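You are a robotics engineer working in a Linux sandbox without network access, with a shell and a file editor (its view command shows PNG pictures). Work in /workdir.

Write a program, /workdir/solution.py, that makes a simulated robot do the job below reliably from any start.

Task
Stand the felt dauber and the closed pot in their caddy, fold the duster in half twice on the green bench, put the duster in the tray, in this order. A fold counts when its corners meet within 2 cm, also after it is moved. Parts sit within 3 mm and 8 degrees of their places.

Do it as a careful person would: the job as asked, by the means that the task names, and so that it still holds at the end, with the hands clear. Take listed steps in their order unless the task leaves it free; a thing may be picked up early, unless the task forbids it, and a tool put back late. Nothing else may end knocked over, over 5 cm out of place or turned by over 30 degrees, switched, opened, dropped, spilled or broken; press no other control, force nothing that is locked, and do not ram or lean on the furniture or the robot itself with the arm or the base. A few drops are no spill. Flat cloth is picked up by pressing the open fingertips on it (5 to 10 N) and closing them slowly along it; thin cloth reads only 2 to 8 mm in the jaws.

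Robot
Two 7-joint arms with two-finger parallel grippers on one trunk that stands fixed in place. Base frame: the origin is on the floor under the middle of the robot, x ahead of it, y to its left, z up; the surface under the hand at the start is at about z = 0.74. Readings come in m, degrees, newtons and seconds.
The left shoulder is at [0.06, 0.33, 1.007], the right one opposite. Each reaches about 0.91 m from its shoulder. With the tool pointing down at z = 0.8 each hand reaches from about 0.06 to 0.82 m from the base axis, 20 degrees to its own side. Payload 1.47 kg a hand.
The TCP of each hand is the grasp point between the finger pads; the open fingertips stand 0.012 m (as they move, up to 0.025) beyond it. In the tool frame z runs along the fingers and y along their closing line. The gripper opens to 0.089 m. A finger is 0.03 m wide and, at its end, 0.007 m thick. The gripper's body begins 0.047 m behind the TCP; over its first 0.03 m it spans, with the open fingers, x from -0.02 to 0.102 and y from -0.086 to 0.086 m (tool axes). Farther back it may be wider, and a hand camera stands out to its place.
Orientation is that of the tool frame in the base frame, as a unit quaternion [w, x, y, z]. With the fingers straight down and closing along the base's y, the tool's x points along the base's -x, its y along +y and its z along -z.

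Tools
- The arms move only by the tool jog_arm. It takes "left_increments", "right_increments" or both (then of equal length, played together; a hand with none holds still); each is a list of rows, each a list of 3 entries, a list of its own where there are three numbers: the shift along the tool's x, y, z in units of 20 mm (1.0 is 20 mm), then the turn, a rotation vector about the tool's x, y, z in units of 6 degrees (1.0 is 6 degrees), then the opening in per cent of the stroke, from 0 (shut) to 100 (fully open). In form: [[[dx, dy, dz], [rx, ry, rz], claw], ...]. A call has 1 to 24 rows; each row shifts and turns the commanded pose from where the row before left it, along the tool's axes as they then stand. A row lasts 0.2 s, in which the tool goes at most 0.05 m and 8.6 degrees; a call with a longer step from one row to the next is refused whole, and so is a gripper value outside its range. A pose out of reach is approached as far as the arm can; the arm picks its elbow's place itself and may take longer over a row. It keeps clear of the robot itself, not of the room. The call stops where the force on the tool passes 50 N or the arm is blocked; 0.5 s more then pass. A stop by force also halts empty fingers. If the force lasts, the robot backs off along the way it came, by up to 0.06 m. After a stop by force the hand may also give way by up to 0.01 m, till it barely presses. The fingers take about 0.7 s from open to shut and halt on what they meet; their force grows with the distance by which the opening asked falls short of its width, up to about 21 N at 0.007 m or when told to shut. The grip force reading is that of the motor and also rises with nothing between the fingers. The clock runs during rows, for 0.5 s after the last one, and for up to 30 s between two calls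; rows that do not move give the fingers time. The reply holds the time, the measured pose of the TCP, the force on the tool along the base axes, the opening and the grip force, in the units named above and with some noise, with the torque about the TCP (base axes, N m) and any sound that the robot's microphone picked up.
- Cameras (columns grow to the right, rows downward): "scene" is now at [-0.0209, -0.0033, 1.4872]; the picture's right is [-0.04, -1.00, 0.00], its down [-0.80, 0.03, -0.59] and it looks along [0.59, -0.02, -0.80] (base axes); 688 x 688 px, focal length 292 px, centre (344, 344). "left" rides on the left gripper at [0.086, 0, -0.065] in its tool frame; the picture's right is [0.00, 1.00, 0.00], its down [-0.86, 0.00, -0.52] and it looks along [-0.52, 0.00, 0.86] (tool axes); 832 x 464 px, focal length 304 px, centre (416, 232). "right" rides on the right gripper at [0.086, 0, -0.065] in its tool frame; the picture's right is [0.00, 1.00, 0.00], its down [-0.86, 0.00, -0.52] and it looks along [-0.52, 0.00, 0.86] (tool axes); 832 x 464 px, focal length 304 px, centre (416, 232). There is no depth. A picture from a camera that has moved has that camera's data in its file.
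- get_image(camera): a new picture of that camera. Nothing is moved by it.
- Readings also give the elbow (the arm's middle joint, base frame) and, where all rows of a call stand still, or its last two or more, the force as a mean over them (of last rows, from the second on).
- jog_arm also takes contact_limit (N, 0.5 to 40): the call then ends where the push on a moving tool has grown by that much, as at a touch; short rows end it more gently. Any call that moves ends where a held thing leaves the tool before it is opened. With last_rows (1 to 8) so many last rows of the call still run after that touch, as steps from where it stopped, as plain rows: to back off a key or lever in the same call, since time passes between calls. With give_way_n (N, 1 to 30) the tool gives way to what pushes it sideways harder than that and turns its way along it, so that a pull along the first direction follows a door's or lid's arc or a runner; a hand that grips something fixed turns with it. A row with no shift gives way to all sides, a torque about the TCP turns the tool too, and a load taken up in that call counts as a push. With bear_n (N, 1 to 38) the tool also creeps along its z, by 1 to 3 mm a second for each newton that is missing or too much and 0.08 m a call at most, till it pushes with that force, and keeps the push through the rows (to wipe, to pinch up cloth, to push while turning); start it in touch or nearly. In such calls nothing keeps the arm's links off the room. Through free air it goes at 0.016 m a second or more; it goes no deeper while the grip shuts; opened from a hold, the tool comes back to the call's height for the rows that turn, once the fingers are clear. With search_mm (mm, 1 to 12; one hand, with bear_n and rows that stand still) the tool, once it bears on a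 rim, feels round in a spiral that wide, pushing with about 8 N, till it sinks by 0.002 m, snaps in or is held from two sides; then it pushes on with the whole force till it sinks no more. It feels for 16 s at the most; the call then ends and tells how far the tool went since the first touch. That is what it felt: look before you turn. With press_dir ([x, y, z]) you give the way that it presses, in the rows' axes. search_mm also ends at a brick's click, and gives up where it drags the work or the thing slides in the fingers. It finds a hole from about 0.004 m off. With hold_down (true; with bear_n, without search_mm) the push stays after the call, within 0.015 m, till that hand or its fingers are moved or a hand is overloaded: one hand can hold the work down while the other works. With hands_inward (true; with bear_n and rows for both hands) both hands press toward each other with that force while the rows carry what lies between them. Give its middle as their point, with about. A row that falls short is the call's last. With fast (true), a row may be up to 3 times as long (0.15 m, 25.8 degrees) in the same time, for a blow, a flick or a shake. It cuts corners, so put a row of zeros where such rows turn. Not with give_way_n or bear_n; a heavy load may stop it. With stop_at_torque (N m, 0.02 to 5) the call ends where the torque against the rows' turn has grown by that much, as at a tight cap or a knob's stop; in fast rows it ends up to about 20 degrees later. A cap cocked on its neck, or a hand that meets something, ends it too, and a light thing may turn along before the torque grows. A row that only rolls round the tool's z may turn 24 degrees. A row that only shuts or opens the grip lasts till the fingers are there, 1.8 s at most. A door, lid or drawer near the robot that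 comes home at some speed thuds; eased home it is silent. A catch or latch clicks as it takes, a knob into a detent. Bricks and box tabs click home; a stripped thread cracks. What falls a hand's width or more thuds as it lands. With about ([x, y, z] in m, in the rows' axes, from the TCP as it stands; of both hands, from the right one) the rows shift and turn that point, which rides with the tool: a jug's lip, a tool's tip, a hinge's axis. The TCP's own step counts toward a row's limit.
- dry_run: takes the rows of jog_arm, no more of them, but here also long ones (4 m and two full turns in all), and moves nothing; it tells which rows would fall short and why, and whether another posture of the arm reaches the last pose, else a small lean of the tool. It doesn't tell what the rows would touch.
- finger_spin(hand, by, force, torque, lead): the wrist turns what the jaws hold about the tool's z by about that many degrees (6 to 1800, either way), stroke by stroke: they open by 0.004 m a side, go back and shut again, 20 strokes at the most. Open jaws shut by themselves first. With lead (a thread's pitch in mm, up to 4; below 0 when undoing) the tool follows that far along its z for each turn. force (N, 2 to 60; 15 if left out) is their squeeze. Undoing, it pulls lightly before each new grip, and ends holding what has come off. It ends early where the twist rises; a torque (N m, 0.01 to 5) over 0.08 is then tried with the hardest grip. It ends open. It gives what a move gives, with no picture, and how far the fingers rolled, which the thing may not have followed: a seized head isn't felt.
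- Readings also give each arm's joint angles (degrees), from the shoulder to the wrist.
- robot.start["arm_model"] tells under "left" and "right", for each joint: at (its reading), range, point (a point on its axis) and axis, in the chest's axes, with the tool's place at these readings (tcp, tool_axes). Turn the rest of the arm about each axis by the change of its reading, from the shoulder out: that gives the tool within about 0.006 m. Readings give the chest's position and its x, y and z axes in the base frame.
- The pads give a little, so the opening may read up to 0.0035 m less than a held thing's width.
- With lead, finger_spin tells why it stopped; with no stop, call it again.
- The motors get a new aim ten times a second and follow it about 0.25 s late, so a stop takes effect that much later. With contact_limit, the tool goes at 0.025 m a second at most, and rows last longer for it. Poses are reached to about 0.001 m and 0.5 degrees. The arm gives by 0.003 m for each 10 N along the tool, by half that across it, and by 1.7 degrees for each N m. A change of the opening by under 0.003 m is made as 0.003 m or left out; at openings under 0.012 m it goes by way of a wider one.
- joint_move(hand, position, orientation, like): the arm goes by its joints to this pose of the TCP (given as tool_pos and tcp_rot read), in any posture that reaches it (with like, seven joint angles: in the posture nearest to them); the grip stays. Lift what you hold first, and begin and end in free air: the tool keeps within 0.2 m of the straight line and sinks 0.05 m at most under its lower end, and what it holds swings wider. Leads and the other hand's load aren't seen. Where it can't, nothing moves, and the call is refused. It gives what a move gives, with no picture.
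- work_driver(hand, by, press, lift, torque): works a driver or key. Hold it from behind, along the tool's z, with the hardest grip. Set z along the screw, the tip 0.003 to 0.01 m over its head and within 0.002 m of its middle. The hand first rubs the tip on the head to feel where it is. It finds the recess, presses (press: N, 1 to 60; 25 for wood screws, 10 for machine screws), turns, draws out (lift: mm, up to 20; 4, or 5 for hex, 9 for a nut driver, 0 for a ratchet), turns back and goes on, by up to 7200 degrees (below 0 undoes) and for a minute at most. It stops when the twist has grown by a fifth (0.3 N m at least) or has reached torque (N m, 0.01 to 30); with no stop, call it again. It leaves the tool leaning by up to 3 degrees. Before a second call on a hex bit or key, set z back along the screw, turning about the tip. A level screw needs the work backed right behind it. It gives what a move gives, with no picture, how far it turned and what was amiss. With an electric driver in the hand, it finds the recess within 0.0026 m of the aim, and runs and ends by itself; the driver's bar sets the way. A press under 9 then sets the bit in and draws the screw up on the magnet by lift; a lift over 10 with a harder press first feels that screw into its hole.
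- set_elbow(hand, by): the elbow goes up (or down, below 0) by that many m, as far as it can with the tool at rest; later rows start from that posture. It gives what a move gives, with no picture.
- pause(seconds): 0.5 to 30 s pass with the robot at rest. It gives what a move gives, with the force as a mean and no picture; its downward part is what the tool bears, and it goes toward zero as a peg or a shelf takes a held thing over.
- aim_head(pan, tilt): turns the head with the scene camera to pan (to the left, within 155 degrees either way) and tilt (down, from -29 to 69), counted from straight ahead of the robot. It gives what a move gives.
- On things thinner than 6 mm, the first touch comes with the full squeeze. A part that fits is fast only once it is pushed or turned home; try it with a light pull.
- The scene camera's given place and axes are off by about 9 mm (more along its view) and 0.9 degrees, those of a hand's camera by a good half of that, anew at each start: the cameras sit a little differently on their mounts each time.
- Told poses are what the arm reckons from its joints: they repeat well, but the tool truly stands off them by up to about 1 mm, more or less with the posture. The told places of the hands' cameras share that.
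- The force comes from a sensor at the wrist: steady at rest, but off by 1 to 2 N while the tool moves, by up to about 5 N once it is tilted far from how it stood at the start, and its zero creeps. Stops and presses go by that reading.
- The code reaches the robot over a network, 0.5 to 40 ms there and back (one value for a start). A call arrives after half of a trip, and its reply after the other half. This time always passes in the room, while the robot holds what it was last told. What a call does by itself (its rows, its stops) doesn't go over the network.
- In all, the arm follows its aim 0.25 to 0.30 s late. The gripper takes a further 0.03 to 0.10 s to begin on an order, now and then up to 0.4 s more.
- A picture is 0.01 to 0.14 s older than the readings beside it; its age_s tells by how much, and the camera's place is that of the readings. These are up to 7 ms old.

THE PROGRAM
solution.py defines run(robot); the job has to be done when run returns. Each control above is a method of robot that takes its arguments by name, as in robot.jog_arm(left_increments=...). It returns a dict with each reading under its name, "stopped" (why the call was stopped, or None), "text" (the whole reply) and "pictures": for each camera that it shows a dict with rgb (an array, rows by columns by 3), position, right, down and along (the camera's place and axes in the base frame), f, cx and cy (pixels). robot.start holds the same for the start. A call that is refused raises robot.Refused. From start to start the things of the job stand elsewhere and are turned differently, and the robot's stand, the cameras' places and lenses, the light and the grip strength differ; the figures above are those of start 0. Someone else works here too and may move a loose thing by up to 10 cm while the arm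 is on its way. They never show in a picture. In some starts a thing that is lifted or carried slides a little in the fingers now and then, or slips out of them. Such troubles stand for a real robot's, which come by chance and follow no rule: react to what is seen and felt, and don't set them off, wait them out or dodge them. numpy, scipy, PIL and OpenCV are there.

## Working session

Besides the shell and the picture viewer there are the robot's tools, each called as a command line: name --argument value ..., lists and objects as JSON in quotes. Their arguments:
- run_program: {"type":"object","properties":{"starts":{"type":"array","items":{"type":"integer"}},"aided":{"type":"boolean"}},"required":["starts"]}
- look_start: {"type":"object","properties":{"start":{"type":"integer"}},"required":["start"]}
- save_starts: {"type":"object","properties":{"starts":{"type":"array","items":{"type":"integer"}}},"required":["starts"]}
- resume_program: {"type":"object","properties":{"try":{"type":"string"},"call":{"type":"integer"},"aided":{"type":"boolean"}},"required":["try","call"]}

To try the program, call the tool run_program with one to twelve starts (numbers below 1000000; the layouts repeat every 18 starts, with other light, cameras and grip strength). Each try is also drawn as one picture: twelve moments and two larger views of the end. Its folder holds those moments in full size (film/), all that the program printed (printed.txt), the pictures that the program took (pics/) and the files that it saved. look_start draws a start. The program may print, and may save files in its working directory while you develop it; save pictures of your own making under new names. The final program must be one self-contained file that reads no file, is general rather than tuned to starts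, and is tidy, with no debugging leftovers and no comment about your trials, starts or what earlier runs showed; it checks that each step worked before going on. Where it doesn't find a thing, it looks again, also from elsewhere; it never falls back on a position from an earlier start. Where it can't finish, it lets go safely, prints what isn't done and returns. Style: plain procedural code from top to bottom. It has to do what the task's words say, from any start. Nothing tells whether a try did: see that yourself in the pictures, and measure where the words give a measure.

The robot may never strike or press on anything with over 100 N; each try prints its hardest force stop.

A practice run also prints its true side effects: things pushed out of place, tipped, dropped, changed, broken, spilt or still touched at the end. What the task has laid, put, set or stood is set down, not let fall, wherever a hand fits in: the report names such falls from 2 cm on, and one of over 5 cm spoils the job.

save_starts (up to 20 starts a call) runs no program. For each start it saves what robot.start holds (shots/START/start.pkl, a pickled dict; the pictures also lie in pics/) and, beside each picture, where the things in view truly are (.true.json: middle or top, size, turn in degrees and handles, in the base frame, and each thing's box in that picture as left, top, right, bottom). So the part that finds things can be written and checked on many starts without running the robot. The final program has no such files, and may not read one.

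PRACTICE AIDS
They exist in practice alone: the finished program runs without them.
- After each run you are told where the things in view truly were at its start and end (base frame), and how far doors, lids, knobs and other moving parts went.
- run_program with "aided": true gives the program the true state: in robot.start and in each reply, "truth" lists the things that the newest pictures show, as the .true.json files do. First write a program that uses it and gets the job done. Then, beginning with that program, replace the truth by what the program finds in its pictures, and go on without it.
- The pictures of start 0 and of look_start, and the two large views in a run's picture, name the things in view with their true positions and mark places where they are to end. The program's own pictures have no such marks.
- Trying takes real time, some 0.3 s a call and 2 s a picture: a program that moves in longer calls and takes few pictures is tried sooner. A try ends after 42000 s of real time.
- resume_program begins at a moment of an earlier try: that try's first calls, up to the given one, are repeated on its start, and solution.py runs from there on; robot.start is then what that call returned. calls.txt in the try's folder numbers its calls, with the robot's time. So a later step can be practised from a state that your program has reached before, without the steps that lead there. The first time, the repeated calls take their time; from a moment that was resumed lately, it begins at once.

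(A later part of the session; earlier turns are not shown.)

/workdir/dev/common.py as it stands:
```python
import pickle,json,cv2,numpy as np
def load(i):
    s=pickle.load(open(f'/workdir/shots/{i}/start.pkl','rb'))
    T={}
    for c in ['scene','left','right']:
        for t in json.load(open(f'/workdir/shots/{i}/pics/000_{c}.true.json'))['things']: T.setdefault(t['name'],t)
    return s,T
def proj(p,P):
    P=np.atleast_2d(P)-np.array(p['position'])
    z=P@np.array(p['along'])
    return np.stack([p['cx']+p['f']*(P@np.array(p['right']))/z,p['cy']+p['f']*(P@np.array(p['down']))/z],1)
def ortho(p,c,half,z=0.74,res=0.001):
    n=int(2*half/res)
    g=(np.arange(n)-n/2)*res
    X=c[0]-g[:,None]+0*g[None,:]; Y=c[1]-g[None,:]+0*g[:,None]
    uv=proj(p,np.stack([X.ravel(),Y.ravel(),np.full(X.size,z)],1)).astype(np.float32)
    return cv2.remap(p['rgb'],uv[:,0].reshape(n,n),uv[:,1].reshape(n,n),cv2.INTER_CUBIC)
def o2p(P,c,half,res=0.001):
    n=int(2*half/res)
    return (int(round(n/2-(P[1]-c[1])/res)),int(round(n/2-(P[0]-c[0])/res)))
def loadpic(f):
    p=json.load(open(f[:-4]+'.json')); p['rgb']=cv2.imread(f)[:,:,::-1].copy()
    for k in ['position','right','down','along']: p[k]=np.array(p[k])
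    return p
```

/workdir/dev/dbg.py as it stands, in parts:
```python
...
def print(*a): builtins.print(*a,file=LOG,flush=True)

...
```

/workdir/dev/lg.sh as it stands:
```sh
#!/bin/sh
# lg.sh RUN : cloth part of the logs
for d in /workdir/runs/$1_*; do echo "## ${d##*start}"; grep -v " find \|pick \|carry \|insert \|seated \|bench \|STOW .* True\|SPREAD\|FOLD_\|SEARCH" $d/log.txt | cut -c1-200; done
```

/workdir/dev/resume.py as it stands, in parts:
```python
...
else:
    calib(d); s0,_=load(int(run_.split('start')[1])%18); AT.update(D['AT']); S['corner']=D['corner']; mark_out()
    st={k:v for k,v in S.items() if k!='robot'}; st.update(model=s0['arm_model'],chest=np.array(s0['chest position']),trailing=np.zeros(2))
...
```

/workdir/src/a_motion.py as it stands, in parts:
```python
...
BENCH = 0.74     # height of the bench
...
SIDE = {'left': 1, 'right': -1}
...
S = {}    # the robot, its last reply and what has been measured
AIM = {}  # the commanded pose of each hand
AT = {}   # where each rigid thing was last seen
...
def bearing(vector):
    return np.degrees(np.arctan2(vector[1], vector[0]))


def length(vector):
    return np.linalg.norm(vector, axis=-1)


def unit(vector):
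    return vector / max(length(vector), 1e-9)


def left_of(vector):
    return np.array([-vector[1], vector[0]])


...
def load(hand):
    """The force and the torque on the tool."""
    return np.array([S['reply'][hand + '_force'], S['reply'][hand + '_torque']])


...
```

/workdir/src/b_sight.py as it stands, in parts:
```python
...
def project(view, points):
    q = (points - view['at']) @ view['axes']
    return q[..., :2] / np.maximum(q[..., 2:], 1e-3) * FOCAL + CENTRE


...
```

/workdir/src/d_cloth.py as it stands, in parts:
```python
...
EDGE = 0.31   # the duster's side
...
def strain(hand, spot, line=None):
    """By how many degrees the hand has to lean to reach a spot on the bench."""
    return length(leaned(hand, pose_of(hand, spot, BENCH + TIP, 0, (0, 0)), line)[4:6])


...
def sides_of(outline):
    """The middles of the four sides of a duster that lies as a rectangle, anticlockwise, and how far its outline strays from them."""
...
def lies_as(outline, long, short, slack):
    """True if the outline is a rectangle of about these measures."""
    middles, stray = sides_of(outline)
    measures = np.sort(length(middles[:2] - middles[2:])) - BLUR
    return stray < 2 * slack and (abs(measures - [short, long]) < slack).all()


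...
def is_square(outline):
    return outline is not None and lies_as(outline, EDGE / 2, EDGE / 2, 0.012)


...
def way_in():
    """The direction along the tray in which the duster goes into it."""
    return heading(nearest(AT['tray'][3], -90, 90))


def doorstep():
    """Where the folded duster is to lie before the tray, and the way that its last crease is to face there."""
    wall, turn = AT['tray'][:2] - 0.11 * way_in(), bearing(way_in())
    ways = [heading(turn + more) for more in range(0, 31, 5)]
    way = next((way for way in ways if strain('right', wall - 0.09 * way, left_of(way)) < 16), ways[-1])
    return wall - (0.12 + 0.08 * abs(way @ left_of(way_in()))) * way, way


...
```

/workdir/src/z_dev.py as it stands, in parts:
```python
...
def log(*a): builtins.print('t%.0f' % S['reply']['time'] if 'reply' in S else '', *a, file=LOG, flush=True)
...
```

```bash
cd /workdir/src; sed -n 140,200p d_cloth.py; cat ../dev/tl.py; python3 ../dev/tl.py 062 21:3-6 26:6-9 30:4-7 36:5-8 2>&1 | tail -1; ls ../runs/062_start21 ../runs/062_start21/film
```

```text
    """Brings the fingers over a spot, level with each other and a gap apart along a direction."""
    park(OTHER[hand])
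    yaw = nearest(bearing(along) + 90, 180 * SIDE[hand], 180)
    return hover(hand, spot, 0.85, yaw, share(gap), leaned(hand, pose_of(hand, spot, 0.86, yaw, (0, 0)), left_of(along))[4:6])


def touch(hands):
    """Lowers the fingertips till they touch. Gives the loads that were felt just before."""
    travel({hand: [pose_of(hand, z=BENCH + 0.055)] for hand in hands}, rest=2)
    idle = [load(hand) for hand in hands]
    for hand in hands:
        move(hand, z=BENCH + 0.008, step=0.005, contact_limit=3)
    return idle


def pinch(hands):
    """Presses the open fingertips on the cloth and closes them along it. True if each hand has it."""
    touch(hands)
    play({hand: [pose_of(hand, grip=AIM[hand][6] * part) for part in np.r_[1, 1, 1, np.linspace(1, 0, 8), 0, 0]] for hand in hands}, bear_n=8)
    return all(map(has_cloth, hands))


def pinch_edge(hand, edge, inward, depth, least):
    """Pins all layers with one finger and pushes their edge up to it with the other.

    True if the bunch is at least this thick; if it is not, it is let down again.
    """
    span, tilt = depth + 0.007, 1.5
    if not straddle(hand, edge + inward * (depth - span / 2), inward, span):
        return False
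    roll = AIM[hand][4:6].copy()
    move(hand, lean=roll + tilt * inward)
    idle = touch([hand])[0]
    for _ in range(3):
        play({hand: [pose_of(hand, lean=roll + tilt * inward)] * 5}, bear_n=10)
        force, torque = load(hand) - idle
        uneven = -(torque[:2] @ left_of(inward) + 0.02 * force[:2] @ inward) / max(force[2], 5) / (span + 0.007) - 0.05
        if abs(uneven) < 0.15:
            break
        tilt += 1.6 * np.clip(uneven, -0.5, 0.5)
    pinned = AIM[hand][:2] + inward * span / 2

    def drawn_to(gaps):
        return {hand: [pose_of(hand, pinned - inward * gap / 2, lean=roll + tilt * span / max(gap, 0.02) * inward, grip=share(gap)) for gap in gaps]}

    play(drawn_to(np.r_[np.linspace(span, 0, 9)[1:], 0, 0]), bear_n=10)
    if width(hand) >= least:
        return True
    move(hand, z=AIM[hand][2] + 0.003)
    play(drawn_to(np.linspace(0.016, span, 5)))
    rise(hand, 0.86)
    return False


def release(hands, opening=30):
    """Opens the fingers where they are and lifts them clear."""
    travel({hand: [pose_of(hand, grip=opening)] for hand in hands}, rest=1)
    for hand in hands:
        rise(hand, 0.86)


# tl.py RUN START:k,k-k ... chosen tiles of dbg.jpg
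import sys,cv2,numpy as np
T=[]
for a in sys.argv[2:]:
    s,ks=a.split(':'); im=cv2.imread('/workdir/runs/%s_start%s/dbg.jpg'%(sys.argv[1],s))
    for part in ks.split(','):
        r=[int(v) for v in part.split('-')]
        for k in range(r[0],r[-1]+1):
            t=im[k//6*300:k//6*300+300,k%6*300:k%6*300+300].copy()
            if t.shape[0]==300 and t.any(): t=cv2.convertScaleAbs(t,alpha=1.25); cv2.putText(t,'%s:%d'%(s,k),(4,294),0,0.55,(0,255,255),1); T.append(t)
T+=[T[0]*0]*(-len(T)%6)
cv2.imwrite('/workdir/dev/v.jpg',np.vstack([np.hstack(T[i:i+6]) for i in range(0,len(T),6)]))
../runs/062_start21:
calls.txt
data.pkl
dbg.jpg
film
film.png
log.txt
pics
printed.txt
solution.py

../runs/062_start21/film:
00_0s.png
01_49s.png
02_95s.png
03_143s.png
04_233s.png
05_364s.png
06_558s.png
07_727s.png
08_903s.png
09_1056s.png
10_1300s.png
11_1560s.png
```

View /workdir/dev/v.jpg

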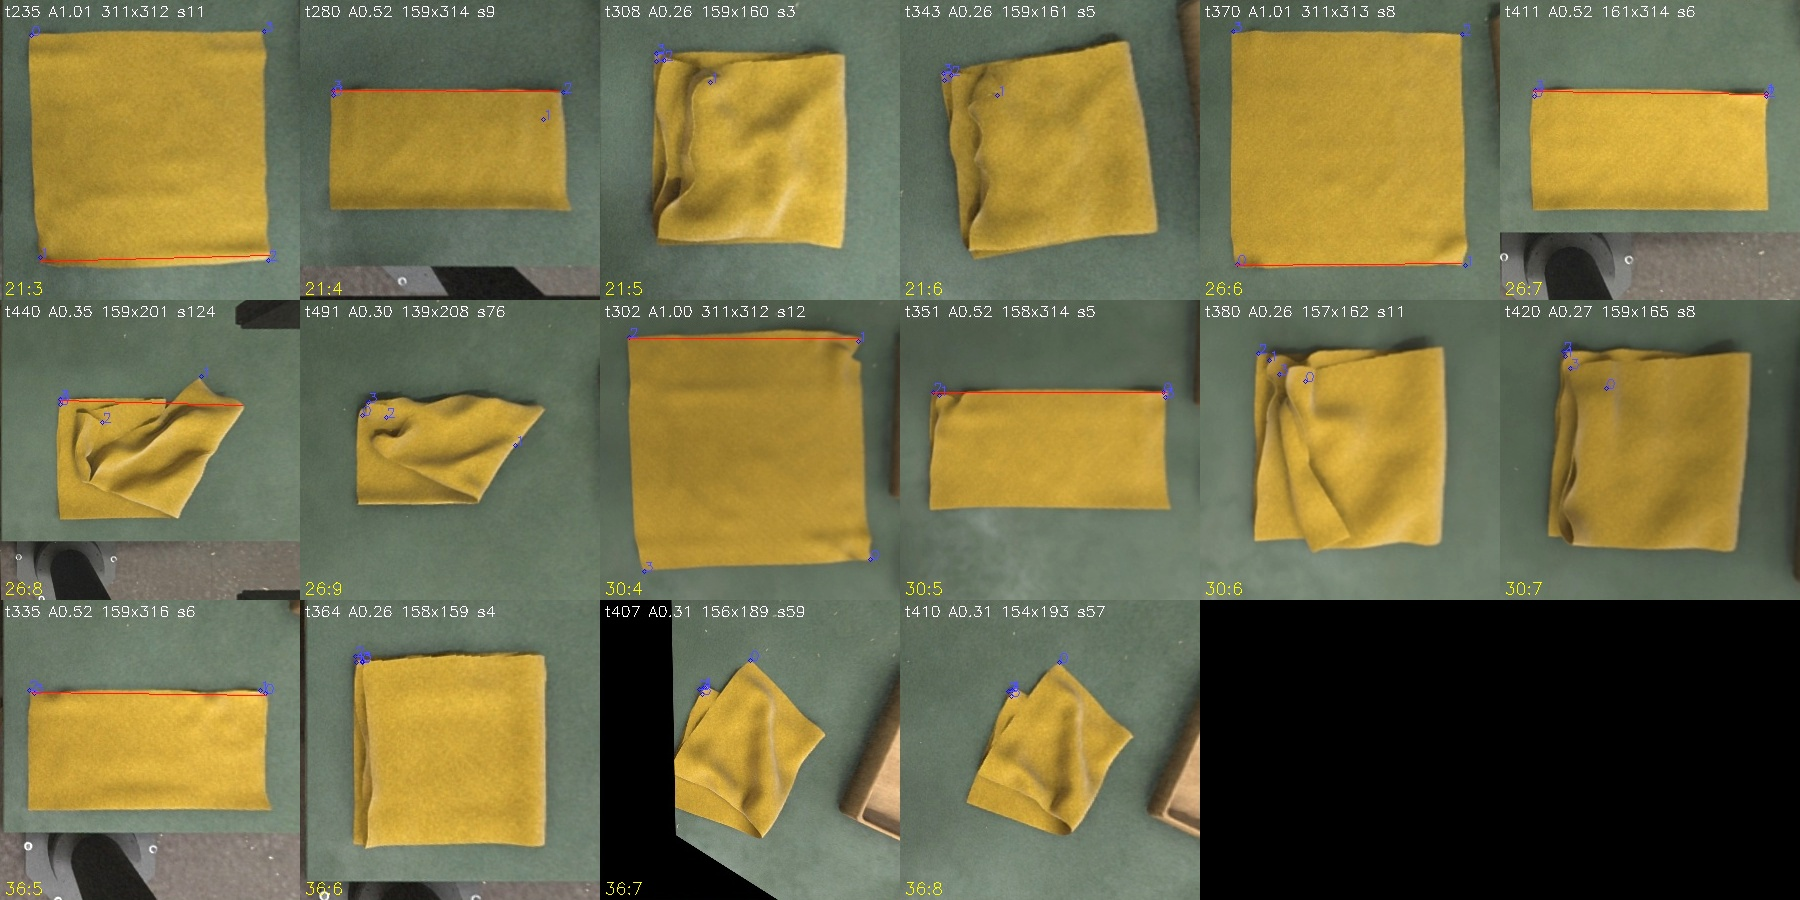

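```bash
cd /workdir; dev/lg.sh 062 | grep -v "STOP\|SHORT" | cut -c1-95 | awk '/^##/{n=0} {n++; if(n<30)print}' | sed 's/([-0-9 ]*)//g' 
```

```text
## 20
t90 patch  
t102 T A0.28 123x208 s79 
t134   span 254 [2.3, 2.0]
t156 T A0.77 248x283 s158 
t177 UNROLL True 
t186 T A0.97 304x311 s18 
t206 UNROLL True 
t215 T A0.98 305x310 s15 
t248   span 278 [2.0, 2.0]
t264 T A0.51 157x315 s7 gap 4,8 top 15 
t276  pinch_edge True w6.7 lean [0. 3.] gap 3,12 top 24 (471 -
t293 T A0.26 157x160 s6 gap 7 top 15 
t314 PAT  gap 7
t328 SLIDE  
t334 T A0.26 158x160 s5 gap 7 top 14 
t356  pinch_edge False w57.1 lean [-0.  1.] gap 15 top 31 (684
t356 DRAW_IN  
t362  trace None
t371 T A0.26 158x160 s7 gap 15 top 31 
t391  pinch_edge False w57.7 lean [-0.  1.] gap 15 top 34 (705 97
t391 DRAW_IN  
t396  trace None
t406 T A0.27 159x160 s10 gap 15 top 34 
t418 SLIDE  
t424 T A0.26 156x161 s9 gap 16 top 30 
t447  pinch_edge False w57.7 lean [-0.  1.] gap 16 top 31 (701 10
t447 DRAW_IN  
t452  trace None
## 21
t85 patch  
t95 T A0.30 131x207 s85 
t130   span 249 [2.9, 3.2]
t154 T A0.71 229x301 s92 
t180   span 273 [1.9, 1.9]
t203 T A0.92 288x311 s17 
t224 UNROLL True 
t235 T A1.01 311x312 s11 
t263   span 276 [1.9, 1.9]
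t280 T A0.52 159x314 s9 gap 6,45 top 14 
t293  pinch_edge True w6.7 lean [0. 4.] gap 7,35 top 25 (477 3
t308 T A0.26 159x160 s3 gap 60 top 34 
t323 PAT  gap 53
t338 SLIDE  
t343 T A0.26 159x161 s5 gap 53 top 22 
t368  pinch_edge False w57.3 lean [-0.  1.] gap 48 top 26 (60
t368 DRAW_IN  
t374  trace None
t383 T A0.26 158x159 s7 gap 48 top 26 
t405  pinch_edge False w56.3 lean [-0.  1.] gap 52 top 30 (60
t405 DRAW_IN  
t410  trace None
t419 T A0.26 156x159 s8 gap 52 top 30 
t441  pinch_edge False w56.8 lean [-0.  1.] gap 49 top 28 (59
t441 DRAW_IN  
t446  trace None
t455 T A0.25 153x159 s12 gap 49 top 28 
t466 SLIDE  
## 26
t86 patch  
t96 T A0.30 132x213 s85 
t136   span 281 [1.9, 2.4]
t157 T A0.75 248x269 s151 
t188   span 270 [1.9, 1.9]
t211 T A0.92 283x311 s160 
t231 UNROLL True 
t240 T A1.00 309x311 s14 
t266  pinch False  w0.0 |  w1.9
t283 T A0.97 303x312 s83 
t283 UNROLL False 
t318   span 278 [1.9, 10.0]
t337 T A0.94 287x315 s11 
t359 UNROLL True 
t370 T A1.01 311x313 s8 
t394   span 274 [1.9, 1.9]
t411 T A0.52 161x314 s6 gap 5,8 top 14 
t425  pinch_edge True w11.6 lean [0. 4.] gap 3,7 top 24 (5
t440 T A0.35 159x201 s124 
t468   span 218 [3.5, 9.2]
t491 T A0.30 139x208 s76 
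t524  drape None  w88.3 |  w25.9
t524 SHAKE_OUT  
t536 T A0.24 120x179 s88 
t568  drape None  w88.3 |  w26.5
t568 SHAKE_OUT  
t579 T A0.26 162x164 s86 
t607  drape None  w26.7 |  w88.8
## 27
t86 patch  
t96 T A0.29 134x180 s117 
t130   span 261 [1.6, 2.9]
t151 T A0.71 226x270 s152 
t177   span 239 [1.9, 11.2]
t199 T A0.89 287x295 s97 
t220 UNROLL True 
t231 T A0.96 298x311 s41 
t231 UNROLL False 
t259   span 270 [1.9, 1.9]
t281 T A0.89 282x300 s144 
t281 UNROLL False 
t312   span 284 [1.9, 1.9]
t333 T A0.85 262x313 s18 
t354 UNROLL True 
t365 T A0.92 283x312 s7 
t386 UNROLL True 
t397 T A0.88 272x313 s8 
t428   span 270 [1.9, 1.9]
t453 T A0.89 274x314 s11 
t475 UNROLL True 
t485 T A0.87 269x311 s7 
t485 UNROLL False 
t511   span 269 [12.0, 11.2]
t532 T A0.79 242x312 s7 
t553 UNROLL True 
t564 T A0.92 282x312 s7 
t585 UNROLL True 
## 30
t84 patch  
t95 T A0.27 128x203 s90 
t129   span 263 [2.4, 8.8]
t153 T A0.72 249x259 s146 
t188   span 243 [2.1, 2.4]
t212 T A0.91 277x313 s99 
t212 UNROLL False 
t247   span 250 [2.1, 2.4]
t271 T A0.91 282x310 s12 
t291 UNROLL True 
t302 T A1.00 311x312 s12 
t333   span 279 [2.1, 2.1]
t351 T A0.52 158x314 s5 gap 12,14 top 15 
t365  pinch_edge True w5.9 lean [-0.  4.] gap 14,19 top 35 (
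t380 T A0.26 157x162 s11 gap 48 top 35 
t400 PAT  gap 51
t414 SLIDE  
t420 T A0.27 159x165 s8 gap 49 top 28 
t442  pinch_edge False w57.7 lean [0. 1.] gap 50 top 26 (626 9
t442 DRAW_IN  
t448  trace None
t458 T A0.26 158x162 s10 gap 50 top 26 
t478  pinch_edge False w57.0 lean [-0.  1.] gap 52 top 29 (62
t478 DRAW_IN  
t483  trace None
t493 T A0.26 159x162 s10 gap 52 top 29 
t515  pinch_edge False w57.7 lean [-0.  1.] gap 52 top 33 (61
t515 DRAW_IN  
## 36
t88 patch  
t97 T A0.26 121x197 s86 
t128   span 231 [2.0, 2.7]
t148 T A0.61 231x236 s136 
t182   span 268 [2.0, 2.4]
t202 T A0.86 279x294 s153 
t202 UNROLL False 
t236   span 264 [2.0, 2.0]
t256 T A0.94 285x311 s129 
t278 UNROLL True 
t289 T A1.01 311x313 s9 
t319   span 279 [2.0, 2.0]
t335 T A0.52 159x316 s6 gap 7,8 top 12 
t349  pinch_edge True w8.0 lean [-0.  4.] gap 7,15 top 28 (52
t364 T A0.26 158x159 s4 gap 12 top 17 
t385 PAT  gap 11
t401 SLIDE  
t407 T A0.31 156x189 s59 
t410 T A0.31 154x193 s57 
t410 LAY_IN_TRAY False 
t412 T A0.30 152x192 s57 
t446  drape None  w88.7 |  w26.9
t446 SHAKE_OUT  
t458 T A0.19 120x153 s70 
t481  drape None  w26.9 |  w88.4
t481 SHAKE_OUT  
t488 T A0.17 125x142 s40 
t517  drape None  w26.9 |  w88.4
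```

```bash
cd /workdir/dev; cat o2.py; cat > geo1.py <<'E'
from o2 import *
import pickle,glob,json
for s in range(18):
    s0,tr=load(s); T={}
    for f in glob.glob('/workdir/shots/%d/pics/*.true.json'%s)+glob.glob('/workdir/shots/%d/*.true.json'%s):
        j=json.load(open(f)); j=j.get('things',j) if isinstance(j,dict) else j
        for x in j: T[x['name']]=x
    if s==0: print({k:list(v) for k,v in T.items() if 'tray' in k or 'caddy' in k})
    t=[v for k,v in T.items() if 'tray' in k][0]; c=[v for k,v in T.items() if 'caddy' in k][0]
    S.update(model=s0['arm_model'],chest=np.array(s0['chest position']))
    for h in SIDE: AIM[h]=np.zeros(7)
    p=np.array((t.get('centre') or t['top'])); AT['tray']=np.r_[p[:3],t['turn']]
    g,w=doorstep()
    print(s,'tray',p[:2].round(2),round(bearing(way_in())),'caddy',np.round((c.get('centre') or c['top'])[:2],2),'door',g.round(2),round(bearing(w)),'L%.0f R%.0f'%(strain('left',g),strain('right',g)),'pinchR %.0f'%strain('right',g+0.06*w,left_of(w)),'endR %.0f'%strain('right',p[:2]+0.055*way_in()))
E
python3 geo1.py; grep -n "def others" -A14 ../src/b_sight.py
```

```text
import sys,glob,time,json; sys.path.insert(0,'/workdir/dev')
from common import *
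for f in sorted(glob.glob('/workdir/src/[a-e]_*.py')): exec(open(f).read())
class R:
    def get_image(s,camera): return {'pictures':{camera:s.p}}
S['robot']=R()
def calib(d):
    for h in SIDE:
        rgb=loadpic(d+'/pics/000_%s.png'%h)['rgb']; S[h+' mount']=find_mount(rgb); S[h+' green']=bench_colour(rgb)
def vw(f):
    h=f[:-4].split('_')[-1]; p=S['robot'].p=loadpic(f); S['reply']={h+'_tool_pos':p['position']-np.array([p['right'],p['down'],p['along']]).T@CAMERA_AXES.T@CAMERA_AT}; v=look(h); v['rgb']=S['robot'].p['rgb']; return v
def support(view,name,place):
    cool = view['colour'] @ np.float32([-1, 0, -0.5 if 'dauber' in name else 0])
    _,uv,n=outline(view,name,place); seen,rise=step_along(cool,uv,n,4)
    return np.mean((length(seen-uv)<1.2)&(rise>0.03))Traceback (most recent call last):
  File "/workdir/dev/geo1.py", line 4, in <module>
    s0,tr=load(s); T={}
          ~~~~^^^
  File "<string>", line 58, in load
KeyError: 'reply'
```

```bash
cd /workdir/dev; grep -n "def load" -A8 common.py | head -30; sed -i 's/^for f in sorted(glob/load0=load\nfor f in sorted(glob/' o2.py; sed -i 's/s0,_=load(/s0,_=load0(/' resume.py; sed -i 's/s0,tr=load(s)/s0,tr=load0(s)/' geo1.py; python3 geo1.py; grep -n "def others" -A14 ../src/b_sight.py ../src/c_parts.py
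```

```text
2:def load(i):
3-    s=pickle.load(open(f'/workdir/shots/{i}/start.pkl','rb'))
4-    T={}
5-    for c in ['scene','left','right']:
6-        for t in json.load(open(f'/workdir/shots/{i}/pics/000_{c}.true.json'))['things']: T.setdefault(t['name'],t)
7-    return s,T
8-def proj(p,P):
9-    P=np.atleast_2d(P)-np.array(p['position'])
10-    z=P@np.array(p['along'])
--
21:def loadpic(f):
22-    p=json.load(open(f[:-4]+'.json')); p['rgb']=cv2.imread(f)[:,:,::-1].copy()
23-    for k in ['position','right','down','along']: p[k]=np.array(p[k])
24-    return p
{'caddy': ['name', 'centre', 'size', 'yaw', 'tilt', 'foot_top_z', 'box'], 'tray': ['name', 'top', 'size', 'yaw']}
../src/c_parts.py:45:def others(name=None):
../src/c_parts.py-46-    """Points on the rigid things besides this one."""
../src/c_parts.py-47-    return np.vstack([placed(THINGS[other][0], AT[other]) for other in AT if other != name])
../src/c_parts.py-48-
../src/c_parts.py-49-
../src/c_parts.py-50-def choose_grip(name):
../src/c_parts.py-51-    """A hand that reaches the part and its seat, and a yaw at which the fingers have room."""
../src/c_parts.py-52-    near = others(name) - AT[name][:3]
../src/c_parts.py-53-    near = near[near[:, 2] > 0.02, :2]
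../src/c_parts.py-54-    choices = []
../src/c_parts.py-55-    for hand in ('right', 'left'):
../src/c_parts.py-56-        for turn in (0, -30, 30, -60, 60, -90):
../src/c_parts.py-57-            yaw = YAW[hand] + turn
../src/c_parts.py-58-            crowd = np.sum((abs(near @ heading(yaw)) < 0.022) & (abs(near @ heading(yaw + 90)) < GRIPS[name][2] / 200 * STROKE + 0.02))
../src/c_parts.py-59-            lean = sum(length(leaned(hand, pose_of(hand, spot[:2], BENCH + 0.05, yaw, (0, 0)))[4:6]) for spot in (AT[name], seat_of(name)))Traceback (most recent call last):
  File "/workdir/dev/geo1.py", line 12, in <module>
    p=np.array((t.get('centre') or t['top'])); AT['tray']=np.r_[p[:3],t['turn']]
                                                                      ~^^^^^^^^
KeyError: 'turn'
```

```bash
cd /workdir/dev; sed -i "s/t\['turn'\]/t['yaw']/" geo1.py; python3 geo1.py; grep -v " find " ../runs/062_start36/log.txt | sed -n '/t385/,/t412/p' | cut -c1-220
```

```text
{'caddy': ['name', 'centre', 'size', 'yaw', 'tilt', 'foot_top_z', 'box'], 'tray': ['name', 'top', 'size', 'yaw']}
0 tray [ 0.69 -0.24] -115 caddy [ 0.5  -0.26] door [ 0.77 -0.01] -105 L20 R18 pinchR 12 endR 0
1 tray [ 0.58 -0.25] -82 caddy [ 0.4  -0.25] door [ 0.55 -0.02] -82 L0 R0 pinchR 0 endR 0
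2 tray [ 0.65 -0.21] -81 caddy [ 0.46 -0.24] door [0.61 0.02] -81 L0 R0 pinchR 0 endR 0
3 tray [ 0.59 -0.09] -80 caddy [ 0.4 -0.1] door [0.55 0.14] -80 L0 R0 pinchR 0 endR 0
4 tray [ 0.7  -0.22] -75 caddy [ 0.52 -0.28] door [0.64 0.  ] -75 L0 R0 pinchR 0 endR 0
5 tray [ 0.71 -0.24] -70 caddy [ 0.51 -0.27] door [ 0.63 -0.03] -70 L0 R0 pinchR 0 endR 0
6 tray [ 0.7  -0.18] -94 caddy [ 0.5  -0.13] door [0.72 0.05] -94 L3 R14 pinchR 8 endR 0
7 tray [ 0.56 -0.16] -93 caddy [ 0.34 -0.06] door [0.58 0.07] -93 L0 R0 pinchR 0 endR 0
8 tray [ 0.74 -0.31] -83 caddy [ 0.56 -0.34] door [ 0.71 -0.08] -83 L15 R0 pinchR 0 endR 0
9 tray [ 0.73 -0.15] -101 caddy [ 0.55 -0.15] door [0.71 0.11] -76 L0 R19 pinchR 15 endR 0
10 tray [ 0.65 -0.24] -88 caddy [ 0.47 -0.26] door [ 0.64 -0.01] -88 L0 R0 pinchR 0 endR 0
11 tray [ 0.54 -0.16] -68 caddy [ 0.34 -0.14] door [0.45 0.05] -68 L0 R0 pinchR 0 endR 0
12 tray [ 0.55 -0.22] -93 caddy [ 0.36 -0.19] door [0.57 0.01] -93 L0 R0 pinchR 0 endR 0
13 tray [ 0.55 -0.17] -108 caddy [ 0.36 -0.25] door [0.63 0.04] -108 L0 R0 pinchR 0 endR 0
14 tray [ 0.58 -0.15] -98 caddy [ 0.38 -0.2 ] door [0.61 0.08] -98 L0 R0 pinchR 0 endR 0
15 tray [ 0.63 -0.1 ] -96 caddy [ 0.44 -0.15] door [0.66 0.12] -96 L0 R11 pinchR 2 endR 0
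16 tray [ 0.64 -0.12] -76 caddy [ 0.44 -0.15] door [0.59 0.11] -76 L0 R0 pinchR 0 endR 0
17 tray [ 0.65 -0.22] -66 caddy [ 0.45 -0.24] door [ 0.55 -0.01] -66 L0 R0 pinchR 0 endR 0
t385 PAT  gap 11
t401 SLIDE  
t407 T A0.31 156x189 s59 
t410 T A0.31 154x193 s57 
t410 LAY_IN_TRAY False 
t412 T A0.30 152x192 s57 
```

```bash
cd /workdir/dev; cat > sq1.py <<'E'
from o2 import *
import pickle
out=[];seen=set()
for f in sorted(glob.glob('/workdir/runs/0[3-9]*/data.pkl')):
    try: DD=pickle.load(open(f,'rb'))
    except Exception as e: continue
    for k,D in enumerate(DD):
        o=D['outline']
        if D.get('truth') is None or not is_square(o): continue
        C=np.array(D['truth']['own_corners']); g=max(np.linalg.norm(a-b) for a in C for b in C)*1000
        key=tuple(C.round(4).ravel())
        if key in seen: continue
        seen.add(key); out.append((f.split('/')[3],k,g,D))
pickle.dump([(a,k,g,{x:D[x] for x in ('view','rgb','outline','truth')}) for a,k,g,D in out],open('squares.pkl','wb'))
print(len(out), np.histogram([o[2] for o in out],[0,10,15,20,25,30,40,200])[0])
print(sorted(set(round(o[3]['view']['at'][2],2) for o in out)))
E
python3 sq1.py; grep -n "^def look" -A22 ../src/b_sight.py; grep -n "^def chart" -A12 ../src/b_sight.py
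```

```text
78 [ 2  8 20 12 10  6 20]
[np.float64(1.03), np.float64(1.04), np.float64(1.05), np.float64(1.17), np.float64(1.18), np.float64(1.19)]
117:def look(hand):
118-    """A new view from the hand's camera: its place, its axes and its colours."""
119-    picture = S['robot'].get_image(camera=hand)['pictures'][hand]
120-    tool = np.array([picture['right'], picture['down'], picture['along']]).T @ CAMERA_AXES.T
121-    camera = mounted(S[hand + ' mount'])
122-    return {'at': pos(hand) + tool @ camera['at'], 'axes': tool @ camera['axes'],
123-            'colour': colours(picture['rgb']) - S[hand + ' green']}
124-
125-
126-def chart(view, image, centre, half, z, cell):
127-    """An image of the view, redrawn as a map of the plane at height z; and the places of the map's cells."""
128-    steps = np.arange(-half, half, cell)
129-    grid = np.stack(np.meshgrid(centre[0] + steps, centre[1] + steps, [z], indexing='ij'), -1)[:, :, 0]
130-    return cv2.remap(image, project(view, grid).astype(np.float32), None, cv2.INTER_LINEAR), grid
131-
132-
133-def placed(points, place):
134-    """A place is [x, y, z of the foot, turn]."""
135-    c, s = heading(place[3])
136-    return points @ np.array([[c, s, 0], [-s, c, 0], [0, 0, 1]]) + place[:3]
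137-
138-
139-def outline(view, name, place):
126:def chart(view, image, centre, half, z, cell):
127-    """An image of the view, redrawn as a map of the plane at height z; and the places of the map's cells."""
128-    steps = np.arange(-half, half, cell)
129-    grid = np.stack(np.meshgrid(centre[0] + steps, centre[1] + steps, [z], indexing='ij'), -1)[:, :, 0]
130-    return cv2.remap(image, project(view, grid).astype(np.float32), None, cv2.INTER_LINEAR), grid
131-
132-
133-def placed(points, place):
134-    """A place is [x, y, z of the foot, turn]."""
135-    c, s = heading(place[3])
136-    return points @ np.array([[c, s, 0], [-s, c, 0], [0, 0, 1]]) + place[:3]
137-
138-
```

```bash
cd /workdir/dev; cat > sq2.py <<'E'
from o2 import *
import pickle
Q=sorted(pickle.load(open('squares.pkl','rb')),key=lambda q:q[2])
T=[]
for a,k,g,D in Q:
    if D['view']['at'][2]>1.1: continue
    m,_=sides_of(D['outline']); c=m.mean(0); C=np.array(D['truth']['own_corners'])
    u,v=unit(m[0]-m[2]),unit(m[1]-m[3]); d=C[:,:2].mean(0)-c
    i=0 if d@u>0 else 2; j=1 if d@v>0 else 3
    corner=m[i]+m[j]-c; u=unit(c-m[i]); v=unit(c-m[j])
    if abs(u[0])<abs(v[0]): u,v=v,u
    s=np.arange(-0.012,0.078,0.0005); G=corner+s[:,None,None]*u+s[None,:,None]*v
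    uv=project(D['view'],np.dstack([G,np.full(G.shape[:2],BENCH+0.008)])).astype(np.float32)
    im=np.ascontiguousarray(cv2.remap(D['rgb'],uv,None,cv2.INTER_CUBIC)[:,:,::-1]); im=cv2.convertScaleAbs(im,alpha=1.25)
    for q in C: cv2.circle(im,(int(((q[:2]-corner)@v+0.012)/0.0005),int(((q[:2]-corner)@u+0.012)/0.0005)),2,(255,0,0),-1)
    cv2.putText(im,'%.0f %s:%d'%(g,a.replace('start',''),k),(2,174),0,0.45,(255,255,255),1); T.append(im)
T+=[T[0]*0]*(-len(T)%11)
cv2.imwrite('v.jpg',np.vstack([np.hstack(T[i:i+11]) for i in range(0,len(T),11)]))
E
python3 sq2.py
```

```text
(no output)
```

View /workdir/dev/v.jpg

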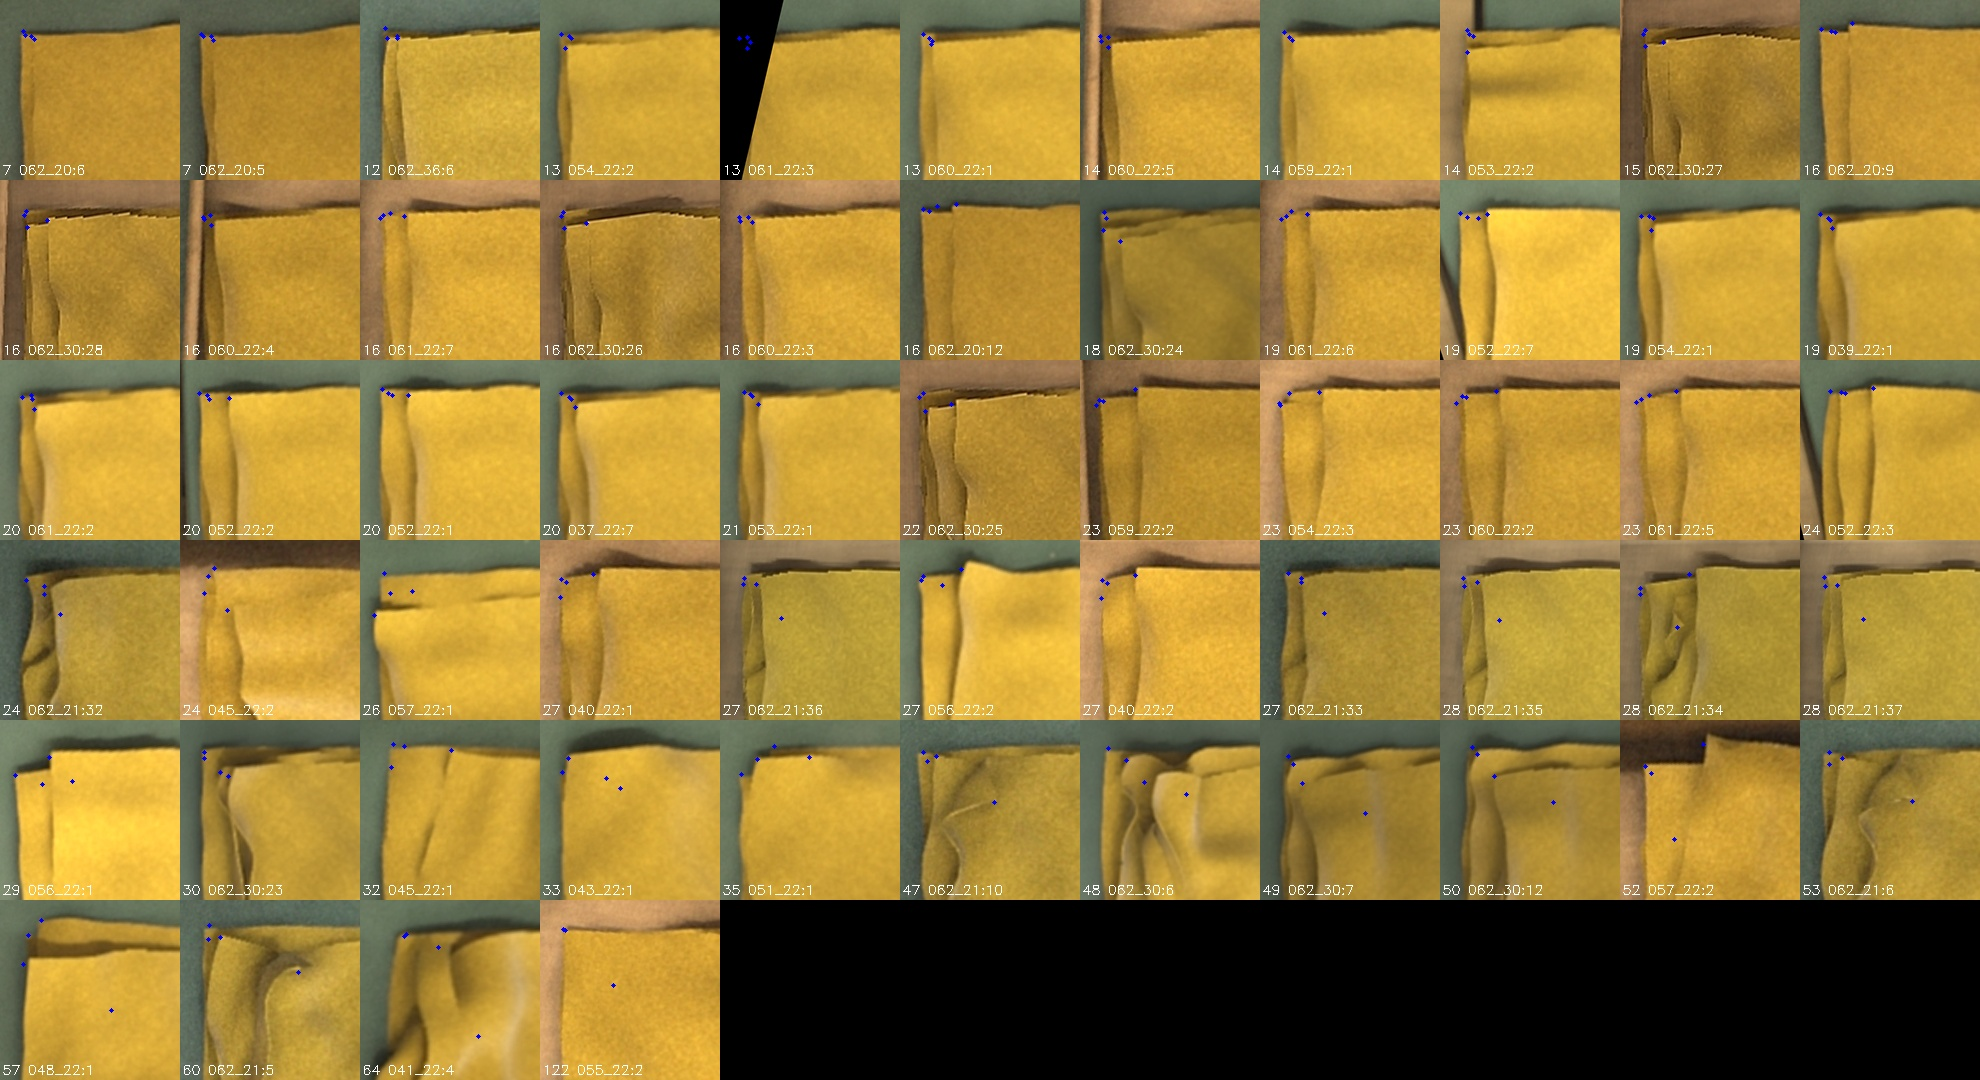

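```bash
cd /workdir/runs; for d in 062_*; do echo "## $d"; grep -v " find " $d/log.txt | grep -A0 "T A0.5[0-3] .*gap\|pinch_edge.*gap [0-9]*,\|T A0.2[5-7] .*gap\|pinch False" | sed 's/([-0-9 ]*)//g; s/lean \[[^]]*\]//' | awk '/A0.2/{if(p)print; p=0; next} {print; p=/pinch_edge/}' ; done; cd ../dev; cat > t1.py <<'E'
import pickle,numpy as np
for s in (21,30):
    for k,D in enumerate(pickle.load(open('/workdir/runs/062_start%d/data.pkl'%s,'rb'))):
        C=np.array(D['truth']['own_corners'])*1000-[0,0,740]
        d=sorted(np.linalg.norm(C[i]-C[j]) for i in range(4) for j in range(i))
        if d[1]<60 and d[2]>200: print(s,k,C.round().astype(int).tolist())
E
python3 t1.py
```

```text
## 062_start20
t264 T A0.51 157x315 s7 gap 4,8 top 15 
t276  pinch_edge True w6.7  gap 3,12 top 24 
--
--
--
--
--
--
--
--
--
--
t690  pinch False  w31.9 |  w88.7
## 062_start21
t280 T A0.52 159x314 s9 gap 6,45 top 14 
t293  pinch_edge True w6.7  gap 7,35 top 25 
--
--
--
--
--
--
--
--
--
--
t1387 T A0.52 158x320 s8 gap 13,29 top 19 
t1400  pinch_edge True w9.6  gap 12,31 top 29 
--
--
--
--
--
## 062_start26
t266  pinch False  w0.0 |  w1.9
--
t411 T A0.52 161x314 s6 gap 5,8 top 14 
t425  pinch_edge True w11.6  gap 3,7 top 24 
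## 062_start27
## 062_start30
t351 T A0.52 158x314 s5 gap 12,14 top 15 
t365  pinch_edge True w5.9  gap 14,19 top 35 
--
--
--
--
--
--
--
--
--
--
t925 T A0.52 159x314 s9 gap 8,12 top 16 
t937  pinch_edge True w7.3  gap 8,13 top 27 
--
--
--
--
--
--
## 062_start36
t335 T A0.52 159x316 s6 gap 7,8 top 12 
t349  pinch_edge True w8.0  gap 7,15 top 28 
--
--
t796  pinch False  w0.0 |  w2.0
--
t942 T A0.52 159x313 s7 gap 10,21 top 16 
t954  pinch_edge True w12.1  gap 9,17 top 24 
21 4 [[471, 385, 1], [439, 105, 1], [475, 78, 1], [477, 385, 1]]
21 14 [[593, 244, 2], [341, 232, 21], [338, 250, 39], [546, 278, 1]]
21 31 [[471, 388, 14], [467, 377, 8], [468, 69, 1], [458, 96, 2]]
30 5 [[476, -64, 11], [471, 235, 14], [475, 243, 3], [469, -67, 2]]
30 22 [[476, 246, 8], [470, -57, 8], [470, -67, 1], [472, 245, 1]]
```

```bash
cd /workdir/dev; cat > t2.py <<'E'
from o2 import *
import pickle,re
T=[]
for s in (20,21,26,30,36):
    L=open('/workdir/runs/062_start%d/log.txt'%s).read()
    for k,D in enumerate(pickle.load(open('/workdir/runs/062_start%d/data.pkl'%s,'rb'))):
        o=D['outline']
        if not lies_as(o,EDGE,EDGE/2,0.008): continue
        C=np.array(D['truth']['own_corners']); m=sides_of(o)[0]
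        start,goal=sorted(m[np.argmax(length(m[:2]-m[2:]))::2],key=lambda q:q[1]); way=unit(goal-start)
        w=re.search(r'pinch_edge \w+ (w[\d.]+)',L[L.index('t%.0f T'%D['time']):])
        C=C[np.argsort(C[:,1])]
        print(s,k,w and w.group(1),[(round((c[:2]-start)@way*1000),round((c[:2]-start)@left_of(way)*1000),round(c[2]*1000-740)) for c in C[:2]],[round((c[:2]-goal)@way*1000) for c in C[2:]])
        a=np.arange(-0.1,0.1,0.0005); b=np.arange(-0.02,0.08,0.0005); G=start-a[:,None,None]*-left_of(way)+b[None,::-1,None]*way
        uv=project(D['view'],np.dstack([G,np.full(G.shape[:2],BENCH+0.002)])).astype(np.float32)
        im=cv2.convertScaleAbs(np.ascontiguousarray(cv2.remap(D['rgb'],uv,None,cv2.INTER_CUBIC)[:,:,::-1]),alpha=1.25); cv2.putText(im,'%d:%d %s'%(s,k,w and w.group(1)),(2,14),0,0.5,(255,255,255)); T.append(im)
cv2.imwrite('v.jpg',np.hstack(T))
E
python3 t2.py; ls ../runs/062_start26/pics | tail -3; grep -n "pinch_edge\|depth" /workdir/runs/03[4-9]*/log.txt /workdir/runs/04*/log.txt | head -5 | cut -c1-200
```

```text
20 4 w6.7 [(-2, -72, 1), (4, -77, 2)] [-5, -1]
21 4 w6.7 [(4, -77, 1), (30, -41, 1)] [-3, -3]
21 31 w9.6 [(-3, -67, 1), (24, -57, 2)] [-15, -4]
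26 7 w11.6 [(-1, -75, 12), (0, -71, 10)] [-6, -5]
30 5 w5.9 [(-1, -69, 2), (2, -76, 11)] [-13, -5]
30 22 w7.3 [(0, -72, 1), (10, -72, 8)] [-3, -2]
36 5 w8.0 [(0, -75, 1), (7, -78, 1)] [-8, -2]
36 22 w12.1 [(-3, -61, 1), (11, -78, 1)] [-3, 3]
457_left.png
475_left.json
475_left.png
/workdir/runs/035_start20/log.txt:8:t462  pinch_edge True (385 -21 766) w6.4 | (420 -560 1060) w88.7
/workdir/runs/035_start20/log.txt:11:t494  pinch_edge True (419 560 1060) w88.7 | (396 145 766) w5.5
/workdir/runs/036_start20/log.txt:23:t357  pinch_edge True (402 -13 766) w6.1 | (420 -560 1060) w88.7
/workdir/runs/036_start20/log.txt:32:t431  pinch_edge True (420 560 1060) w88.7 | (405 261 766) w7.2
```

View /workdir/dev/v.jpg

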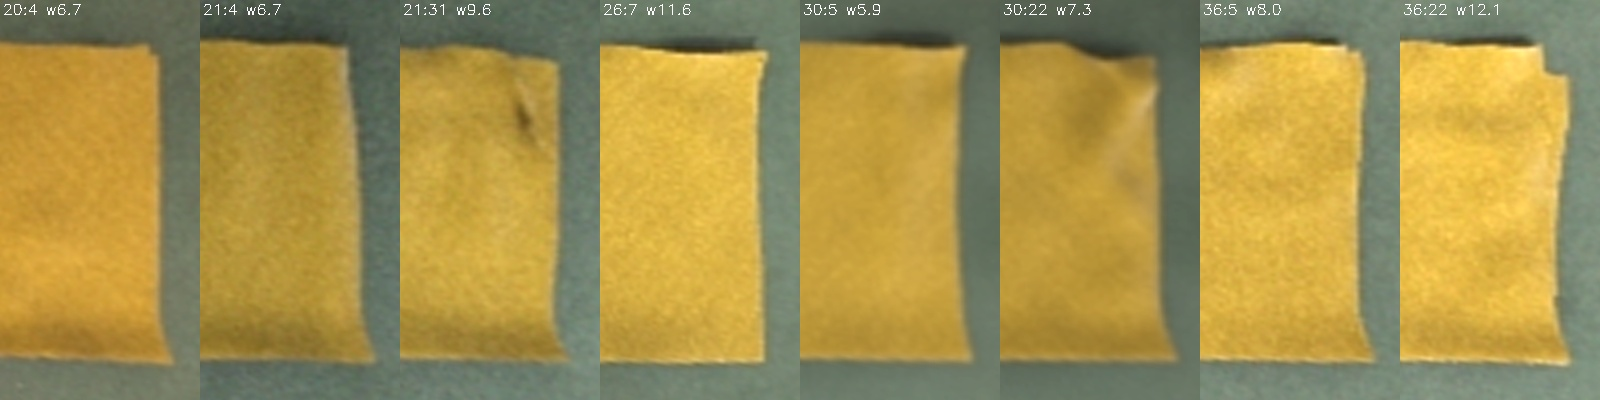

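```bash
cd /workdir/runs; ls | tr '\n' ' ' | cut -c1-1800; echo; ls -t ../dev/*.py | tr '\n' ' '; for d in 02[0-9]_* 03[0-6]_*; do echo "$d: $(grep -v ' find ' $d/log.txt 2>/dev/null | grep -i 'pinch\|fold2\|grab\|w=' | sed 's/([-0-9 ]*)//g' | cut -c1-50 | head -7 | tr '\n' ';')"; done | cut -c1-300 | tail -28
```

```text
002_start0 003_start0 004_start3 005_start3 006_start3 007_start0 007_start3 007_start7 007_start9 008_start0 009_start1 009_start3 010_start1 010_start3 011_start1 012_start3 013_start3 014_start3 015_start3 016_start3 017_start3 018_start3 019_start3 020_start3 021_start3 022_start3 023_start3 024_start3 025_start3 026_start3 027_start3 028_start3 029_start3 030_start3 031_start3 032_start18 032_start19 032_start25 032_start26 032_start27 032_start29 033_start20 033_start21 033_start27 033_start30 034_start20 035_start20 036_start20 037_start22 037_start23 037_start24 037_start28 037_start31 037_start33 038_start22 039_start22 040_start22 041_start22 042_start22 043_start22 044_start22 045_start22 046_start22 047_start22 048_start22 049_start22 050_start22 051_start22 052_start22 053_start22 054_start22 055_start22 056_start22 057_start22 058_start22 059_start22 060_start22 061_start22 062_start20 062_start21 062_start26 062_start27 062_start30 062_start36 

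../dev/t2.py ../dev/t1.py ../dev/sq2.py ../dev/sq1.py ../dev/geo1.py ../dev/resume.py ../dev/o2.py ../dev/tl.py ../dev/x8.py ../dev/x9.py ../dev/xc.py ../dev/x7.py ../dev/x6.py ../dev/x5.py ../dev/x4.py ../dev/sn.py ../dev/cu.py ../dev/y1.py ../dev/x3.py ../dev/x2.py ../dev/x1.py ../dev/rep.py ../dev/t9.py ../dev/t8.py ../dev/t7.py ../dev/t6.py ../dev/t4.py ../dev/motion.py ../dev/t5.py ../dev/t3.py ../dev/off.py ../dev/sight.py ../dev/e21.py ../dev/dbg.py ../dev/e20.py ../dev/e17.py ../dev/e19.py ../dev/e18.py ../dev/e16.py ../dev/e15.py ../dev/e14.py ../dev/e13.py ../dev/e12.py ../dev/e11.py ../dev/e10.py ../dev/e9.py ../dev/e8.py ../dev/e7.py ../dev/model.py ../dev/base_old.py ../dev/e6.py ../dev/base.py ../dev/col1.py ../dev/geo2.py ../dev/cal4.py ../dev/e5.py ../dev/cal5.py ../dev/cal3.py ../dev/cal1.py ../dev/cal2.py ../dev/e4.py ../dev/e3.py ../dev/mont.py ../dev/e2.py ../dev/e1.py ../dev/common.py 020_start3: pinched t172 536 244 767 F -0.5 -0.7 9.6 w9.2 | 41;
021_start3: pinched t168 535 244 766 F -1.6 1.0 9.9 w2.9 | 420;
022_start3: pinched t170 422 242 769 F 0.1 0.4 7.0 w5.6 | 450 ;unpinched t174 422 243 767 F -1.0 0.2 7.3 w49.2 | ;pinched t185 410 300 768 F 0.7 -0.6 6.9 w7.2 | 450;unpinched t188 409 300 766 F -1.6 0.2 8.6 w49.2 | ;pinched t197 408 186 770 F 0.3 0.7 5.7 w3.2 | 450 ;unpinched t199 409 186 767 F -1.7
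023_start3: pinched t166 533 244 766 F -0.5 0.3 7.6 w3.2 | 423;fold2 01 66 23 85 03 26 12 6 02 69 13 83 top 0.767;
024_start3: pinched t161 466 361 768 F -0.1 1.7 6.9 w7.9 | 450;fold2 01 195 23 2 03 255 12 60 02 254 13 61 top 0.;
025_start3: pinched t136 457 380 766 F -0.2 -1.0 6.4 w1.9 | 46;pinched t173 529 243 766 F 0.5 -0.9 6.7 w3.2 | 410;fold2 01 71 23 51 03 29 12 4 02 73 13 51 top 0.763;
026_start3: pinched t174 529 244 766 F -0.2 -0.6 5.6 w3.6 | 40;fold2 01 45 23 6 03 34 12 8 02 38 13 12 top 0.767;
027_start3: pinched t163 423 141 766 F 0.8 -2.2 8.9 w2.9 | 449;pinched t176 418 339 766 F -0.2 2.4 9.0 w5.6 | 449;fold2 01 14 23 15 03 24 12 33 02 36 13 23 top 0.76;
028_start3: pinched t208 350 500 1000 F 0.1 0.0 -0.2 w88.8 | 4;pinched 01 15 23 23 03 26 12 33 02 42 13 19 top 0.;
029_start3: pinched t200 350 500 1000 F 0.2 -0.4 0.1 w88.8 | 4;pinched 01 16 23 26 03 24 12 41 02 48 13 21 top 0.;
030_start3: pinched t163 422 363 766 F -0.7 2.5 11.0 w6.7 | 44;fold2 01 23 23 1 03 33 12 17 02 32 13 17 top 0.779;
031_start3: pinched t163 468 354 766 F -0.6 2.4 9.7 w2.9 | 449;fold2 01 19 23 1 03 21 12 13 02 19 13 13 top 0.767;
032_start18: 
032_start19: 
032_start25: 
032_start26: 
032_start27: 
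032_start29: 
033_start20: t122  pinch True  w8.7 |  w2.0;t170  pinch True  w2.3 |  w2.0;t219  pinch True  w2.0 |  w2.0;t265  pinch True  w10.7 |  w2.0;t316  pinch True  w10.7 |  w8.1;t360  pinch True  w2.0 |  w2.3;t409  pinch True  w2.3 |  w6.4;
033_start21: 
033_start27: t122  pinch True  w5.6 |  w7.6;t172  pinch True  w2.4 |  w4.3;t231  pinch True  w1.9 |  w3.6;
033_start30: t114  pinch True  w2.4 |  w2.4;t168  pinch True  w5.6 |  w5.9;t218  pinch True  w2.1 |  w2.1;t253  pinch_edge True  w7.3 |  w88.9;t286  pinch_edge True  w88.6 |  w8.4;
034_start20: t224  pinch True  w8.1 |  w7.2;t275  pinch False  w0.0 |  w2.0;t321  pinch True  w5.5 |  w3.5;t378  pinch True  w7.5 |  w2.0;t430  pinch True  w7.2 |  w8.7;t481  pinch True  w2.0 |  w3.2;t534  pinch True  w3.2 |  w9.6;
035_start20: t427  pinch True  w2.0 |  w2.0;t462  pinch_edge True  w6.4 |  w88.7;t494  pinch_edge True  w88.7 |  w5.5;
036_start20: t223  pinch True  w2.3 |  w2.0;t321  pinch True  w2.0 |  w2.0;t357  pinch_edge True  w6.1 |  w88.7;t431  pinch_edge True  w88.7 |  w7.2;
```

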